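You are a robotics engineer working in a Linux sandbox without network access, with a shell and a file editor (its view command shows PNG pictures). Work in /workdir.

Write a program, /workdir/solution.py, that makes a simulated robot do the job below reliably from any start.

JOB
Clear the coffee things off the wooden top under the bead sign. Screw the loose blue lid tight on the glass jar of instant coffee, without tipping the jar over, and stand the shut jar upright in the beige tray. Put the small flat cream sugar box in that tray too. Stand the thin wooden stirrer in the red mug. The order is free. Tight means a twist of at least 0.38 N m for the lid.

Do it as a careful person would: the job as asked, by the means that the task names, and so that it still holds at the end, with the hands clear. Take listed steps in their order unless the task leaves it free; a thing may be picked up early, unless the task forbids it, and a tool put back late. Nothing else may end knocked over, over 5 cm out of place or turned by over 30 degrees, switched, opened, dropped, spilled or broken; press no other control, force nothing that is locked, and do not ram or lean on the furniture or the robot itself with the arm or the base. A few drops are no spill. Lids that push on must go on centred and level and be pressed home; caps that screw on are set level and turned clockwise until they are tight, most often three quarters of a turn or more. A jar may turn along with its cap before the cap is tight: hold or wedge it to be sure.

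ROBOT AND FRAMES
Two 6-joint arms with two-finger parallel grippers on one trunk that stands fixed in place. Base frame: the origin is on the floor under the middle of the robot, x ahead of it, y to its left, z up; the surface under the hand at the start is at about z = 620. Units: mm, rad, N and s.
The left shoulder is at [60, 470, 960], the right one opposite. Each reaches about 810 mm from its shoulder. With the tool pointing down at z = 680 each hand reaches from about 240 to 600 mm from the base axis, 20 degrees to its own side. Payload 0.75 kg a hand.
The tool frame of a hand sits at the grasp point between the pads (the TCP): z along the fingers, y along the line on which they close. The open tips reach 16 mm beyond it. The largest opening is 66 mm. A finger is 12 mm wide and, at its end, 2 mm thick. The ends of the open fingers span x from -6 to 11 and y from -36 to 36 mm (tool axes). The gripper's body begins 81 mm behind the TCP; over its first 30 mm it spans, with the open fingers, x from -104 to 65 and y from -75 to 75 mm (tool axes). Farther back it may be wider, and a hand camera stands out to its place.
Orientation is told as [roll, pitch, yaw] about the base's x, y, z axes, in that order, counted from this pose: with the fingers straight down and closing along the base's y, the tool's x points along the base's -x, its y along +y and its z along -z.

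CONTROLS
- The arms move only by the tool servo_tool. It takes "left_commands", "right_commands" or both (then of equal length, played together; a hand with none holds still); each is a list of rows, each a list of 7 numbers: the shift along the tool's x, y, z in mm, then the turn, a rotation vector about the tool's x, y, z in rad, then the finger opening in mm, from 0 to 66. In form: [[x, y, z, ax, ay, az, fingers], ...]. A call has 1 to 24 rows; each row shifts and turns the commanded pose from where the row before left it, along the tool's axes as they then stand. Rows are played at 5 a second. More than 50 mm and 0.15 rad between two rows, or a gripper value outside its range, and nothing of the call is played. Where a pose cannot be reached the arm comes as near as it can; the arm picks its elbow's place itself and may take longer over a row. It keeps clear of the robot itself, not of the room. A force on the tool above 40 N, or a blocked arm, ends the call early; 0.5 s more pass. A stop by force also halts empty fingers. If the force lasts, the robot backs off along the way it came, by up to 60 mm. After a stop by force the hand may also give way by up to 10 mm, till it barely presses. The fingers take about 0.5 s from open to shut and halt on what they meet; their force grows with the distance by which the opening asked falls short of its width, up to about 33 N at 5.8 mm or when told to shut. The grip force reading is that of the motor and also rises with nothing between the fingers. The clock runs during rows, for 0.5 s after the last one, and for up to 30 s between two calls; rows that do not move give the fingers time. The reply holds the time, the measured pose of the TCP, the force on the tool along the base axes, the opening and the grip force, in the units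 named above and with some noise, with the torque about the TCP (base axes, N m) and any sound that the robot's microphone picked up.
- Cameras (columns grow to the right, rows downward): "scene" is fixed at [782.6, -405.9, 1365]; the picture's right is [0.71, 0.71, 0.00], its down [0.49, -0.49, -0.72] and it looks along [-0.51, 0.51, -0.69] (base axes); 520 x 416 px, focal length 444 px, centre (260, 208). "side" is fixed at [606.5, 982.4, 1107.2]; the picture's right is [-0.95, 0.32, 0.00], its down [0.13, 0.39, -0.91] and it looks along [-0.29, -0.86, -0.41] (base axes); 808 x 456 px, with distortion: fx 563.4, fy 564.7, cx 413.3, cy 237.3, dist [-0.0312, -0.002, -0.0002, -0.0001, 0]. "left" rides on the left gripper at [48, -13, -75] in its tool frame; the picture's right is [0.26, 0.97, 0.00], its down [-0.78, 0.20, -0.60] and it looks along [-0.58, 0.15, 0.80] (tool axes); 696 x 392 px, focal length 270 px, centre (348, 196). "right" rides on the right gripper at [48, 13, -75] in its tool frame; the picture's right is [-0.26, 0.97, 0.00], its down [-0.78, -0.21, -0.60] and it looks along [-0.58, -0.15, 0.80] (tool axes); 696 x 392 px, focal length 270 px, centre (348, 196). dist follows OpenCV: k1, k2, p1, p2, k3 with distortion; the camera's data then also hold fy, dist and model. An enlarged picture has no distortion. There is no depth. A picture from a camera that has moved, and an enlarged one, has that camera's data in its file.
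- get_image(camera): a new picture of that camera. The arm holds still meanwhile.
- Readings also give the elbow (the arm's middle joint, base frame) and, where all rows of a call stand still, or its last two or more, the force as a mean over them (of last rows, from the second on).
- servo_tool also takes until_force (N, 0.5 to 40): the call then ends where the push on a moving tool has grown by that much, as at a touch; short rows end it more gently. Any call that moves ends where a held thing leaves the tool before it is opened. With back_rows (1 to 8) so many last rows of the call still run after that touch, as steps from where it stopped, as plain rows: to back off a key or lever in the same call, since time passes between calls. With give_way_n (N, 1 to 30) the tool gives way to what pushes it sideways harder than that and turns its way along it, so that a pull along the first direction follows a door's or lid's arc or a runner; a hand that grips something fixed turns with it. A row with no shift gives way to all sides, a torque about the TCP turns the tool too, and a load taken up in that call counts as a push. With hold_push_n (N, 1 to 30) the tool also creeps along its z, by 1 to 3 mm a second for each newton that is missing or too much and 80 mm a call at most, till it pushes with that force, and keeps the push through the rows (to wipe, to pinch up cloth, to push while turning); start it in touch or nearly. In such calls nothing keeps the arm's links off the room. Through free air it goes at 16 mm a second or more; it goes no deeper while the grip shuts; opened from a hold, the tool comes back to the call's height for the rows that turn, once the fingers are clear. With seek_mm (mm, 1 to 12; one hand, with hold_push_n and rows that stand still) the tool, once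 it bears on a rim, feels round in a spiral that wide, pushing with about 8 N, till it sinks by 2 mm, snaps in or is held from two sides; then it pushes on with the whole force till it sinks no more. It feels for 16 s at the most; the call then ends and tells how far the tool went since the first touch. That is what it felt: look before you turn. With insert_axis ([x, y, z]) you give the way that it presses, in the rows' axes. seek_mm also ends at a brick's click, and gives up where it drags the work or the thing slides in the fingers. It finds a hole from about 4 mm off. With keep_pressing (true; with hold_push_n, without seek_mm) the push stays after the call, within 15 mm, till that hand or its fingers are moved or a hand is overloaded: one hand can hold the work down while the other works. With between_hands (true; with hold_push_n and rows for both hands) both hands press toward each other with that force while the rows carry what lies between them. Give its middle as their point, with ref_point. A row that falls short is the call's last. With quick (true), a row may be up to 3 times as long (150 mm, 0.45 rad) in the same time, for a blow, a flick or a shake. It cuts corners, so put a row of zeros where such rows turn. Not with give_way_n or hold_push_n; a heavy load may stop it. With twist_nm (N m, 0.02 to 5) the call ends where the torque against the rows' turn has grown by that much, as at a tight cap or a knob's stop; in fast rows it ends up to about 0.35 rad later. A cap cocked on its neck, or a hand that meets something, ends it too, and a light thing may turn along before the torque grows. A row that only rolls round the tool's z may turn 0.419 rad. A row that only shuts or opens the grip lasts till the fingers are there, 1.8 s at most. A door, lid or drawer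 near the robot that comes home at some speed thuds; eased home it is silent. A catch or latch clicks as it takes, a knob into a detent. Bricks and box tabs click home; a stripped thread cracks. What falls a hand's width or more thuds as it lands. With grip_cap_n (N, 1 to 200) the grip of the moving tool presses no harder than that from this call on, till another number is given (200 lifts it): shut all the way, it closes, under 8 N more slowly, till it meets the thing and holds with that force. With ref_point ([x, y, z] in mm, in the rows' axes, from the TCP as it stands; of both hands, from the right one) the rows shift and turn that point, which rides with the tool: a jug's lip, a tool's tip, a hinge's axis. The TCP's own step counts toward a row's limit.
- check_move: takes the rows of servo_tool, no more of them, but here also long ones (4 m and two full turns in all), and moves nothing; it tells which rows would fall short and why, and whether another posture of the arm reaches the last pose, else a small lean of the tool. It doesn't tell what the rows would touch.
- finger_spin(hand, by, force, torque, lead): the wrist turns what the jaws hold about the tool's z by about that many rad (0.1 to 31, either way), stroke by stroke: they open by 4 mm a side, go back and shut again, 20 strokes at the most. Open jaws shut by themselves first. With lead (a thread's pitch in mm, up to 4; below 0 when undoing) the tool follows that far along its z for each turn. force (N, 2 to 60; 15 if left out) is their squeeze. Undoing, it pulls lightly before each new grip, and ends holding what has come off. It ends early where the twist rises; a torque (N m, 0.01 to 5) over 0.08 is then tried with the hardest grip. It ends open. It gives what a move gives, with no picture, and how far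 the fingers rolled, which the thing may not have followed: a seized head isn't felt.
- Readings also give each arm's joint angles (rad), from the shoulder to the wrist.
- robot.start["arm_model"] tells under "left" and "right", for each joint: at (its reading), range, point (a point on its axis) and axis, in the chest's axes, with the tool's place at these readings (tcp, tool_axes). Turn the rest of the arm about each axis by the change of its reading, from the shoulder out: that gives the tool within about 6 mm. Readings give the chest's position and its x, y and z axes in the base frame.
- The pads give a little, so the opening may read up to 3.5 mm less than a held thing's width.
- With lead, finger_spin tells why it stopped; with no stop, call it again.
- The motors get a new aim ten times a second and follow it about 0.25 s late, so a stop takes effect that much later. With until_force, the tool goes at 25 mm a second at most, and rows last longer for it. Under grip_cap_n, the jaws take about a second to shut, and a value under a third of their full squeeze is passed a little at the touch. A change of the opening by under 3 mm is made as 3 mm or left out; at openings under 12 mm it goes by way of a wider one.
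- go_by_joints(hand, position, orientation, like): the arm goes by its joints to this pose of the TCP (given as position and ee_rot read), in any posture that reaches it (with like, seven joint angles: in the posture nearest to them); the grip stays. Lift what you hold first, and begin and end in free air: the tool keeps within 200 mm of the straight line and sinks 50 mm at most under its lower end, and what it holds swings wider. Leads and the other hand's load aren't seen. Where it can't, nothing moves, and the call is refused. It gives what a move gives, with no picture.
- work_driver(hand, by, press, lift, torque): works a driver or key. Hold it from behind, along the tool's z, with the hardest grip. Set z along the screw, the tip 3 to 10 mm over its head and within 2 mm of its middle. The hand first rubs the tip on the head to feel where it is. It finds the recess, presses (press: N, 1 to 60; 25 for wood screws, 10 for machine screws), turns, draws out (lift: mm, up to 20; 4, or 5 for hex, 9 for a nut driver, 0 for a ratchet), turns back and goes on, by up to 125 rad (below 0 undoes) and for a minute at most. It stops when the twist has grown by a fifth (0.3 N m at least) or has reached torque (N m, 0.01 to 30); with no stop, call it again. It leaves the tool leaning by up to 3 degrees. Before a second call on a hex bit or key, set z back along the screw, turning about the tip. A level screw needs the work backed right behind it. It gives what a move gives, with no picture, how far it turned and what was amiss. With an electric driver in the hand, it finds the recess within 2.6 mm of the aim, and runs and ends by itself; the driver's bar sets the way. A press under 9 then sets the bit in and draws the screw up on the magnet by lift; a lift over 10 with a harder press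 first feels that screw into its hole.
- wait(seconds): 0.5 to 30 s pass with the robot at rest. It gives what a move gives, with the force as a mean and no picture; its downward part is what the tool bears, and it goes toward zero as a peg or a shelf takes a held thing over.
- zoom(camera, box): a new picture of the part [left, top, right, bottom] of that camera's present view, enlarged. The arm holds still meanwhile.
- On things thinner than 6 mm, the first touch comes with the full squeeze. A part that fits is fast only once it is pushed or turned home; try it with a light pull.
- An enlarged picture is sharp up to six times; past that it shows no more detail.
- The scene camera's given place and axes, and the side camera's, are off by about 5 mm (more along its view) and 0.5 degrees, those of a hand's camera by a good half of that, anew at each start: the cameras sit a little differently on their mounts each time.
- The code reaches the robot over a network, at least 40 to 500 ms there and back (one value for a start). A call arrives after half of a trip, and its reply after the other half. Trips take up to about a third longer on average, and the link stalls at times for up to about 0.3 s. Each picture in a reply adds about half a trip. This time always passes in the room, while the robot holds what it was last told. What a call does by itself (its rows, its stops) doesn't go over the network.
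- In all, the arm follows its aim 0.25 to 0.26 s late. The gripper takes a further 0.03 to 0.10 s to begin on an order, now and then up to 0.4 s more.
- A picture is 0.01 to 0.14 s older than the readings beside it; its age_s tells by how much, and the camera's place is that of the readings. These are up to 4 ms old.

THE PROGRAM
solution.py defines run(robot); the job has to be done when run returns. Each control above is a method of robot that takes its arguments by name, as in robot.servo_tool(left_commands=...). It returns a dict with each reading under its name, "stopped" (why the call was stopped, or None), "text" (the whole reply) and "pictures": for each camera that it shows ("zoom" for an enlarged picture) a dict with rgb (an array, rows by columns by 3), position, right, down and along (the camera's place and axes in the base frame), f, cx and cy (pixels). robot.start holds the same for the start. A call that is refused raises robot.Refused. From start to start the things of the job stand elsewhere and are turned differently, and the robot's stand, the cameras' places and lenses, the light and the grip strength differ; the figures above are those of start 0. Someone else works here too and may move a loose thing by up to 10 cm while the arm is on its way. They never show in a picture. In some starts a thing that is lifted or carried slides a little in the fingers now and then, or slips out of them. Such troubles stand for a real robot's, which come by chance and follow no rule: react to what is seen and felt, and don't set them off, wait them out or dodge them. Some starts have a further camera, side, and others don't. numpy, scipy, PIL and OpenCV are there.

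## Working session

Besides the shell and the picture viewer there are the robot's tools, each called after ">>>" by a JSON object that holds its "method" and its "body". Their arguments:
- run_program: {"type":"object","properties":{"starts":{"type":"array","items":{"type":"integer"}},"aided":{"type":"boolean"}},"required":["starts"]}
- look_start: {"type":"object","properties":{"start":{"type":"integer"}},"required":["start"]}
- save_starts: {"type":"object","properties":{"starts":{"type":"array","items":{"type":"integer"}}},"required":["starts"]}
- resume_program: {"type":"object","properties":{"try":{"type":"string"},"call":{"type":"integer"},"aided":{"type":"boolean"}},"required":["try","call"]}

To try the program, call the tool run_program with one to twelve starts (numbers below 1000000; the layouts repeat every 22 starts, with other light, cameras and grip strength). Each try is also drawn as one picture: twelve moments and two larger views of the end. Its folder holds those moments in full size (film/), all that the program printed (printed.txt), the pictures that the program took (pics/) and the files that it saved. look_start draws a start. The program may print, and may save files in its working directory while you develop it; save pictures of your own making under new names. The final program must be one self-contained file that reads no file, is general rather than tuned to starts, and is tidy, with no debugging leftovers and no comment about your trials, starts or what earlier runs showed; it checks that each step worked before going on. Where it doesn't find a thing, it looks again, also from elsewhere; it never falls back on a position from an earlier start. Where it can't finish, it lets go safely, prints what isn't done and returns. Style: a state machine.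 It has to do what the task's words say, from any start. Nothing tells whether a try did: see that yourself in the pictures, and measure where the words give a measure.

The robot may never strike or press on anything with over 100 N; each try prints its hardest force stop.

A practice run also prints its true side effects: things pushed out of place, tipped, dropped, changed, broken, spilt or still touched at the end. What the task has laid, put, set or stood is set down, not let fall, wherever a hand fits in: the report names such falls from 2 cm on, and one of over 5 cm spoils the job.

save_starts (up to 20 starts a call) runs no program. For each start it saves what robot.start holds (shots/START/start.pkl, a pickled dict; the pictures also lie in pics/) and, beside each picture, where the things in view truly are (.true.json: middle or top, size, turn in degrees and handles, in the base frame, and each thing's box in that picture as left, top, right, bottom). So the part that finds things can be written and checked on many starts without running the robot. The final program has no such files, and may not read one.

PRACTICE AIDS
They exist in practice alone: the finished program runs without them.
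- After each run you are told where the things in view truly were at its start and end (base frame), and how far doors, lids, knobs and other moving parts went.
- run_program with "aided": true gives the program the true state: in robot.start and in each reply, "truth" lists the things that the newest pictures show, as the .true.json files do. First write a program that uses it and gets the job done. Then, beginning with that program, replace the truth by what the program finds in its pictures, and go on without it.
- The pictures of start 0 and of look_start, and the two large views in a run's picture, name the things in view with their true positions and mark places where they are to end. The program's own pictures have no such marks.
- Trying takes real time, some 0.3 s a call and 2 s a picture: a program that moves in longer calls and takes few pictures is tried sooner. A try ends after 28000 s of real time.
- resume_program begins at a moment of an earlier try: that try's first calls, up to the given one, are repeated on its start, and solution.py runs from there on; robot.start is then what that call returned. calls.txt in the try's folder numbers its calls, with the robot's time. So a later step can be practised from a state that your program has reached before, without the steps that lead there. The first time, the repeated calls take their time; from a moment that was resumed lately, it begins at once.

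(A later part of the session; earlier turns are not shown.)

```bash
cd /workdir; sed -n 1290,1730p solution.py
```

```text
    def holds(arm, thing):
        return thing.grip.widths[0] < arm.width() < thing.grip.widths[1]

    def take(self, arm, thing, stance):
        """Grasps a thing after a close look at it; gives the thing as seen and the stance as taken."""
        gate, view = way_in(arm.chain, thing, stance)[:2]
        arm.opening = thing.grip.opening
        arm.go(gate)
        self.watch()
        arm.move(view, rest=1)
        seen = self.look_at(thing, [arm.shoot()], 12)
        stance = taken_along(arm.chain, stance, thing, seen)
        hover, entry = way_in(arm.chain, seen, stance)[2:4]
        arm.move(hover, step=20, rest=1)
        if abs((self.look_at(seen, [arm.shoot()], 8).base - seen.base) @ arm.pose()[1][:, 1]) > 4:
            raise Setback(f"the {thing.name} has been moved")
        arm.move(entry, step=12)
        arm.settle(arm.chain.pose_of(entry))
        arm.move(stance, step=5, free=False)
        arm.grip(0, thing.grip.force)
        if not self.holds(arm, thing):
            raise Setback(f"the fingers missed the {thing.name}")
        return seen, stance

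    def lift(self, arm, thing, level):
        """Lifts what the hand holds, and pulls harder as long as friction keeps it below that level."""
        arm.load = -thing.grip.weight
        goal = raised(arm.stance(), level - arm.stance()[2])
        arm.move(goal, step=8 if thing.grip.weight else 25)
        for _ in range(4):
            short = level - arm.stance()[2]
            if short > 4:
                arm.press([arm.chain.pose_of(goal)] * 2, arm.load - min(short / 2, 4))
        if not self.holds(arm, thing):
            raise Setback(f"the {thing.name} slipped out of the fingers")
        if level - arm.stance()[2] > 10:
            raise Setback(f"the {thing.name} could not be lifted")

    @staticmethod
    def sag(arm, thing):
        """How far a round thing has slid down in the fingers, if the camera shows that clearly."""
        if not thing.is_round:
            return 0.0
        shot, pads = arm.shoot(), arm.stance()[:3]
        foot = pads[2] - thing.grip.height
        guesses = (thing.at(pads, foot=foot - slid) for slid in (0, 9, 18, 27))
        quality, seen = best_fit(refine(guess, [shot], 6, in_space(guess, shot)) for guess in guesses)
        return max(0.0, foot - seen.foot) if quality > 0.8 else 0.0

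    def bring(self, plan, level):
        """Takes what the hand holds along that level to above its place."""
        above = raised(plan.place, level - plan.place[2])
        if level > HIGH:
            plan.arm.go(above)
        else:
            plan.arm.move(above, step=20)
        if not self.holds(plan.arm, plan.thing):
            raise Setback(f"the {plan.thing.name} slipped out of the fingers")

    def hang(self, plan, level):
        """Brings the stirrer over the mug as the other hand's camera sees it hang; gives the stance to leave it in."""
        arm, other = plan.arm, self.right if plan.arm is self.left else self.left
        before = other.shoot()
        self.bring(plan, level)
        pads, forward = arm.stance()[:3], arm.chain.forward_of(plan.place)
        line = find_hanging(pads, forward, before, other.shoot())
        if line is None:
            return plan.place
        if apart(line[0], line[-1]) > 42:
            raise Setback("the stirrer has swivelled in the fingers")
        miss = forward @ (plan.place[:3] + line.mean(0) - pads - plan.target.base)
        place = shifted(plan.place, -miss * forward)
        arm.move(raised(place, level - place[2]), step=15)
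        return place

    def set_down(self, arm, thing, stance):
        """Lowers what the hand holds till it stands, and tells whether it still hung as it was taken."""
        sag = self.sag(arm, thing)
        stance = raised(stance, sag)
        arm.load = -thing.grip.weight
        arm.move(raised(stance, 10), step=18)
        arm.settle(arm.chain.pose_of(raised(stance, 10)), tolerance=2.5, tries=2)
        arm.load = 0.0
        arm.move(raised(stance, 1 if thing.height < 20 else -1), step=3, rest=1, free=False)
        return sag < SLID

    @staticmethod
    def back_off(arm):
        """Lets go and draws the hand back along its fingers.

        The loose lid nearly fills the open fingers, which therefore slide off it first.  What jams in them even so
        and comes along is set down anew.
        """
        stance = arm.stance()
        snug = arm.width() > LID.grip.widths[0] and arm.opening == 0 and stance[2] < TRAY_FLOOR + 40
        for slide in (22 * snug, -22, 22, -22):
            beside = shifted(stance, UP * abs(slide) / 7 - slide * arm.chain.forward_of(stance))
            arm.grip(min(arm.width() + 12, OPEN))
            arm.move(beside, shifted(beside, -45 * arm.pose()[1][:, 2]), step=10, free=False)
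            if arm.grip(min(arm.opening, 50)) < 55:
                return
            arm.grip(0)
            arm.move(raised(stance, 8), stance, step=6, rest=1, free=False)
        raise Setback("the fingers do not come free")

    def withdraw(self, arm):
        """Lets go, lifts the hand and sends it to its rest."""
        arm.load = 0.0
        if arm.stance()[2] < HIGH - 10:
            self.back_off(arm)
            arm.move(raised(arm.stance(), max(0.0, HIGH - arm.stance()[2])))
        arm.go(REST[arm.side])
        if arm.opening < OPEN:
            arm.grip(OPEN)

    def transfer(self, plan):
        arm, thing, place, level = plan.arm, plan.thing, plan.place, plan.pick[2] + plan.lift
        seen, pick = self.take(arm, thing, plan.pick)
        self.borne = plan if seen.tilt else Transfer(arm, seen, pick, plan.lift, pick, seen)
        self.lift(arm, thing, level)
        if self.sag(arm, thing) > SLID:
            raise Setback(f"the {thing.name} has slid in the fingers")
        if isinstance(plan, Hanging):
            place = self.hang(plan, level)
        else:
            self.bring(plan, level)
        self.watch(thing)
        if isinstance(plan, Rolling):
            self.borne = None
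            self.roll(arm, plan.roll())
        else:
            straight = self.set_down(arm, thing, place)
            self.watch(thing)
            self.borne = None
            if not straight:
                raise Setback(f"the {thing.name} has slid in the fingers and may stand askew")
        self.withdraw(arm)

    def let_go(self):
        """Puts back what is still held, and brings both hands to rest."""
        plan, self.borne = self.borne, None
        if plan:
            plan.arm.grip(0, plan.thing.grip.force)
        if plan and self.holds(plan.arm, plan.thing):
            level = plan.pick[2] + plan.lift
            if apart(plan.arm.stance(), plan.place) > 10:
                level += self.sag(plan.arm, plan.thing)
            self.lift(plan.arm, plan.thing, level)
            self.bring(plan, level)
            self.set_down(plan.arm, plan.thing, plan.place)
        for arm in (self.right, self.left):
            self.withdraw(arm)

    # The lid

    @staticmethod
    def roll(arm, stances):
        """Presses the tipped lid lightly on the table and rolls it over."""
        arm.move(raised(stances[0], 8), step=15)
        arm.settle(arm.chain.pose_of(raised(stances[0], 8)), tolerance=1.5, tries=3)
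        arm.move(*(raised(stance, -5) for stance in stances), step=4, rest=2, free=False)

    def cap(self, plan):
        """Takes the lid, hooks it over the jar's rim and runs it down the thread."""
        arm, jar, lid = self.left, self.things[JAR.name], self.things[LID.name]
        jar = self.measure_jar(arm, jar) if lid.foot <= TRAY_FLOOR else jar
        lid, pick = self.take(arm, lid, plan.pick)
        self.borne = Transfer(arm, lid, pick, 830 - pick[2], pick, lid)
        self.lift(arm, lid, 830)
        arm.move(np.array([jar.x, jar.y, 830, 0, 2.65]), step=25, rest=1)
        self.watch()
        hold = self.measure_hold(arm)
        self.hook(arm, jar, hold)
        self.watch()
        self.borne = None
        self.run_down(arm, hold)
        self.withdraw(arm)

    def measure_jar(self, arm, jar):
        """The jar as close looks at its rim from two sides show it."""
        shots = []
        for swing in (0.0, 1.6):
            view = np.array([jar.x, jar.y, HIGH, 0, swing])
            arm.go(shifted(view, -22 * arm.chain.forward_of(view)))
            shots.append(arm.shoot())
        return self.look_at(jar, shots, 12)

    def measure_hold(self, arm):
        """The middle of the held lid's mouth, in the tool's axes."""
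        shot = arm.shoot()
        position, axes = arm.pose()
        mouth = position + (PAD + LID.grip.height) * axes[:, 2]
        lid = LID.at(mouth, foot=mouth[2])
        lid = self.look_at(lid, [shot], 9, in_space(lid, shot))
        if np.linalg.norm(lid.base - mouth) > 7:
            raise Setback("the lid has slid in the fingers")
        return axes.T @ (lid.base - position)

    @staticmethod
    def hook(arm, jar, hold):
        """Dips one edge of the lid beside the rim, draws it against the neck and levels the lid over the neck."""
        outward = heading(arm.chain.azimuth(jar.base))
        upright = arm.chain.pose_of(arm.stance() * [1, 1, 1, 0, 1])[1]

        def pose(tilt, aside, depth):
            axes = from_rotvec(-tilt * outward) @ upright
            mouth = jar.top + aside * np.cross(UP, outward) + UP * (30 * np.sin(tilt) - depth)
            return mouth - axes @ hold, axes

        arm.line(pose(0.25, 7, -3), step=12)
        arm.settle(pose(0.25, 7, -3))
        dip = [(0.25, 7, depth) for depth in (0, 3, 5)]
        draw = [(0.25, aside, 5) for aside in np.linspace(7, -4, 6)]
        flatten = [(0.25 * (1 - part), -4, 5 + 2 * part) for part in np.linspace(0, 1, 8)]
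        arm.follow([pose(*step) for step in dip + draw + flatten], free=False)
        arm.follow([pose(0, *step) for step in ((-2, 8), (0, 10), (0, 13), (0, 16), (0, 19))], rest=1, free=False)
        position, axes = arm.pose()
        depth = jar.top[2] - (position + axes @ hold)[2]
        if depth < 15:
            raise Setback("the lid did not go over the neck")

    @staticmethod
    def run_down(arm, hold):
        """Presses the lid down and turns it till the jar turns along."""
        start = arm.pose()
        centre = start[0] + start[1] @ hold
        arm.press([start] * 3, (5, 10, 15))
        poses = [turned((start[0] - UP * min(3.0, 0.64 * angle), start[1]), centre, -angle)
                 for angle in np.linspace(0.1, 4.7, 40)]
        stopped = arm.press(poses, 15)
        if stopped:
            raise Setback(f"the left arm was stopped: {stopped}")
        arm.press([poses[-1]] * 2, (7, 0))

    def tighten(self, plan):
        """Holds the lid, wedges the jar with the other hand and turns the lid till the twist says that it is tight."""
        gate, near, _, _ = way_to_wedge(self.right.chain, self.things[JAR.name])
        self.right.go(gate)
        jar, pick = self.take(self.left, self.things[JAR.name], plan.pick)
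        try:
            self.straddle(jar)
            self.twist(jar, pick)
        finally:
            self.left.press([self.left.pose()], 0)
            self.right.load, stance = 0.0, self.right.stance()
            self.right.move(shifted(stance, -45 * self.right.chain.forward_of(stance)), step=6, free=False)
            self.right.move(near, gate, step=20)
        self.withdraw(self.right)
        self.withdraw(self.left)

    def straddle(self, jar):
        """Brings the right hand's open fingers astride the jar's neck."""
        arm = self.right
        _, near, entry, astride = way_to_wedge(arm.chain, jar)
        forward = arm.chain.forward_of(astride)
        arm.move(near, entry, step=15, rest=1)
        across = np.cross(UP, forward)
        astride = shifted(astride, across * (across @ (self.look_at(jar, [arm.shoot()], 6, SHIFTS).base - jar.base)))
        close = shifted(astride, -30 * forward)
        arm.move(close, step=7)
        arm.settle(arm.chain.pose_of(close))
        arm.move(astride, step=5, free=False)
        if apart(arm.stance(), astride) > 5:
            raise Setback("the fingers did not get astride the jar")

    def twist(self, jar, pick):
        """Wedges the right hand's fingers down on the jar's shoulder and turns the lid till it has stopped thrice."""
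        left, right, stops = self.left, self.right, 0
        while stops < 3:
            if pick[4] - left.stance()[4] > (0.95 if stops else 0.7):
                raise Setback("the lid is not tight yet")
            start = left.pose()
            turn = [turned(start, jar.base, -0.02 * row) for row in range(1, 11 if stops else 25)]
            stopped = (left.press([start] * 3, (6, 12, 18)) or right.press([right.pose()] * 2, (4, 8))
                       or right.press([right.pose()] * 2, (10, 12), rest=1))
            if not stopped and abs(right.stance()[2] - jar.foot - 138) > 7:
                raise Setback("the fingers do not bear on the jar's shoulder")
            stopped = stopped or left.press(turn, 18, twist_nm=TIGHT)
            if stopped and "torque" not in stopped:
                raise Setback(f"tightening was stopped: {stopped}")
            stops = stops + 1 if stopped else 0


# ----------------------------------------------------------------------------------------------- state machine

class Job:
    """The state machine.  Each state is a method that returns the next state, or None at the end."""
    TRIES = 12                          # for each kind of step
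    SETBACKS = 25                       # in all

    def __init__(self, robot):
        self.link = Link(robot)
        self.hands = Hands(self.link)
        self.things = {}
        self.top = None                 # the cells of the wooden top, known once the arms are calibrated
        self.tight = False
        self.set_down = set()           # the things that were last let go at rest, not in a slip
        self.plan = None
        self.tries = Counter()

    def run(self):
        state = self.calibrate
        while state:
            try:
                state = state()
            except Setback as setback:
                print(f"Setback: {setback}.")
                self.tries[Setback] += 1
                state = self.recover if self.tries[Setback] <= self.SETBACKS else self.give_up

    def photograph(self, views):
        shots = []
        for number, view in enumerate(views):
            for arm in self.link.arms:
                if number == 0:
                    arm.jump(view_pose(arm, view))
                arm.line(view_pose(arm, view), rest=1)
            shots += [arm.shoot() for arm in self.link.arms]
        return shots

    def recognise(self, shots):
        """Finds the things in the shots and tells whether it found them all."""
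        free = self.top.copy()
        tray, mug = locate(TRAY, shots, free), locate(MUG, shots, free)
        found = [tray, mug, mug and find_handle(mug, shots), *self.jar_and_lid(shots, free, tray),
                 locate(BOX, shots, free, tray)]
        if mug and holds_stirrer(mug, shots):
            found.append(STIRRER.at(mug.base, foot=MUG_FLOOR))
        else:
            found.append(tray and locate(STIRRER, shots, free & (tray.outside(GRID) > 35) & (GRID[..., 0] < 715)))
        self.things = self.hands.things = {thing.name: thing for thing in found if thing}
        return all(found)

    def jar_and_lid(self, shots, free, tray):
        """The shut jar, upright or fallen, or else the open jar and its lid."""
        before = free.copy()
        jar = locate(JAR, shots, free, tray)
        lid = jar and find_lid_on(jar, shots)
        if lid and jar.foot + 130 < lid.foot < jar.foot + 149:
            return [SHUT_JAR.at(lid.base, foot=jar.foot)]
        if self.tight:
            free |= before
            return find_fallen(shots, free, tray)
        return [jar and by_its_rim(jar, shots), lid or find_lid(shots, free, tray)]

    def is_stowed(self, thing, foot):
        return thing.name in self.set_down and thing.name in self.things and self.things[thing.name].foot == foot

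    def undone(self):
        """The parts of the job that the last look did not show to be done."""
        parts = {"screw the lid tight": self.tight,
                 "stand the jar in the tray": self.is_stowed(JAR, TRAY_FLOOR),
                 "put the sugar box in the tray": self.is_stowed(BOX, TRAY_FLOOR),
                 "stand the stirrer in the mug": self.is_stowed(STIRRER, MUG_FLOOR)}
        return [part for part, done in parts.items() if not done]

    def choices(self):
        """The kinds of step that are due, each with a margin to plan it with, the most welcome first."""
        things = self.things
        if not {JAR.name, MUG.name, TRAY.name} <= set(things):
            return
        box_due = BOX.name in things and not self.is_stowed(BOX, TRAY_FLOOR)
        shut = things[JAR.name].height == SHUT_JAR.height
        if things[JAR.name].tilt:
            yield from itertools.product([Planner.jar_upright], MARGINS)
        if {UPTURNED_LID.name, LID_ON_EDGE.name} & set(things):
            yield from itertools.product([Planner.lid_over], MARGINS)
        if box_due:
            yield from itertools.product([Planner.box_to_tray], MARGINS[:2])
        if not (shut and self.tight) and (shut or LID.name in things):
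            yield from itertools.product([Planner.lid_to_jar], MARGINS)
        elif shut and not self.is_stowed(JAR, TRAY_FLOOR):
            yield from itertools.product([Planner.jar_to_tray], MARGINS)
        if box_due:
            yield from itertools.product([Planner.box_relay, Planner.box_to_tray], MARGINS)
        if STIRRER.name in things and things[STIRRER.name].foot != MUG_FLOOR:
            yield from itertools.product([Planner.stirrer_to_mug], MARGINS)

    # The states

    def calibrate(self):
        shots = self.photograph(VIEWS)
        for arm in self.link.arms:
            learn_look(arm.eye, [shot for shot in shots if shot.eye is arm.eye])
        if Calibration(self.link.arms, shots).apply() < 0.6:
            raise Setback("the pictures do not fit together")
        self.top = find_top(shots)
        return self.decide if self.recognise(shots) else self.survey

    def survey(self):
        """Looks at the top again, and from further places as long as a thing is missing."""
        shots = []
        for views in (VIEWS[:4], VIEWS[4:]):
            shots += self.photograph(views)
            if self.recognise(shots):
                break
        return self.decide

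    def decide(self):
        for arm in self.link.arms:
            arm.go(REST[arm.side])
        for step, margin in self.choices():
            self.plan = self.tries[step] < self.TRIES and step(Planner(self.link, self.things, margin))
            if self.plan:
                self.tries[step] += 1
                return {Capping: self.cap, Tightening: self.tighten}.get(type(self.plan), self.transfer)
        return self.finish

    def transfer(self):
        self.set_down.discard(self.plan.thing.name)
        self.hands.transfer(self.plan)
        self.set_down.add(self.plan.thing.name)
        return self.survey

    def cap(self):
        self.tight = False
        self.hands.cap(self.plan)
        return self.survey

    def tighten(self):
        self.hands.tighten(self.plan)
        self.tight = True
        return self.survey

    def recover(self):
        self.hands.let_go()
        return self.calibrate if self.top is None else self.survey

    def give_up(self):
        with contextlib.suppress(Setback):
            self.hands.let_go()
        return self.finish

    def finish(self):
        undone = self.undone()
        print("Not done: " + "; ".join(undone) + "." if undone else "The job is done.")


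def run(robot):
    Job(robot).run()
```

```bash
cd /workdir; cat dev/build.py | head -40; tail -c 60 src/10_base.py | cat -A | tail -3; tail -c 60 src/30_things.py | cat -A | tail -3; head -3 src/20_camera.py | cat -A | cut -c1-40;  head -3 src/30_things.py | cat -A | cut -c1-40; head -3 src/40_plans.py | cat -A | cut -c1-40
```

```text
"""Writes the self-contained solution.py (build.py) or the recording wrapper (build.py dev)."""
import sys, harness, re
if sys.argv[1:]: src="import sys; sys.path.insert(0,'/workdir/dev')\nimport harness\ndef run(robot):\n    harness.main(robot)\n"
else:
    src=''.join(l for l in harness.build().splitlines(True) if not l.rstrip().endswith('# DEV'))
    compile(src,'solution.py','exec')
    for i,l in enumerate(src.splitlines(),1):
        if len(l)>120: print('long',i,l)
open('/workdir/solution.py','w').write(src); print(len(src.splitlines()),'lines')
k.robot.get_image(camera=self.side)["pictures"][self.side])$
ks, 2))  # DEV$
    return np.median(streaks or [0]) > 0.075$
$
# --------------------------------------
$
$
# --------------------------------------
$
$
# --------------------------------------
$
```

```bash
cd /workdir; echo >> src/10_base.py; echo >> src/30_things.py; python3 dev/build.py; grep -n -B3 "^# -----" solution.py | cut -c1-50 | head -50; cp solution.py dev/solution_065.py
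```

```text
1731 lines
24-    """A step did not go as planned; the state 
25-
26-
27:# ---------------------------------------------
--
77-    return rot_z(yaw) @ rot_y(pitch) @ rot_x(ro
78-
79-
80:# ---------------------------------------------
--
344-        return Shot(self.eye, self.link.robot.
345-
346-
347:# --------------------------------------------
--
515-    return np.array([x, 40.0 - sign * y, z]), 
516-
517-
518:# --------------------------------------------
--
897-    return np.median(streaks or [0]) > 0.075
898-
899-
900:# --------------------------------------------
--
1247-        return None
1248-
1249-
1250:# -------------------------------------------
--
1572-            stops = stops + 1 if stopped else
1573-
1574-
1575:# -------------------------------------------
```

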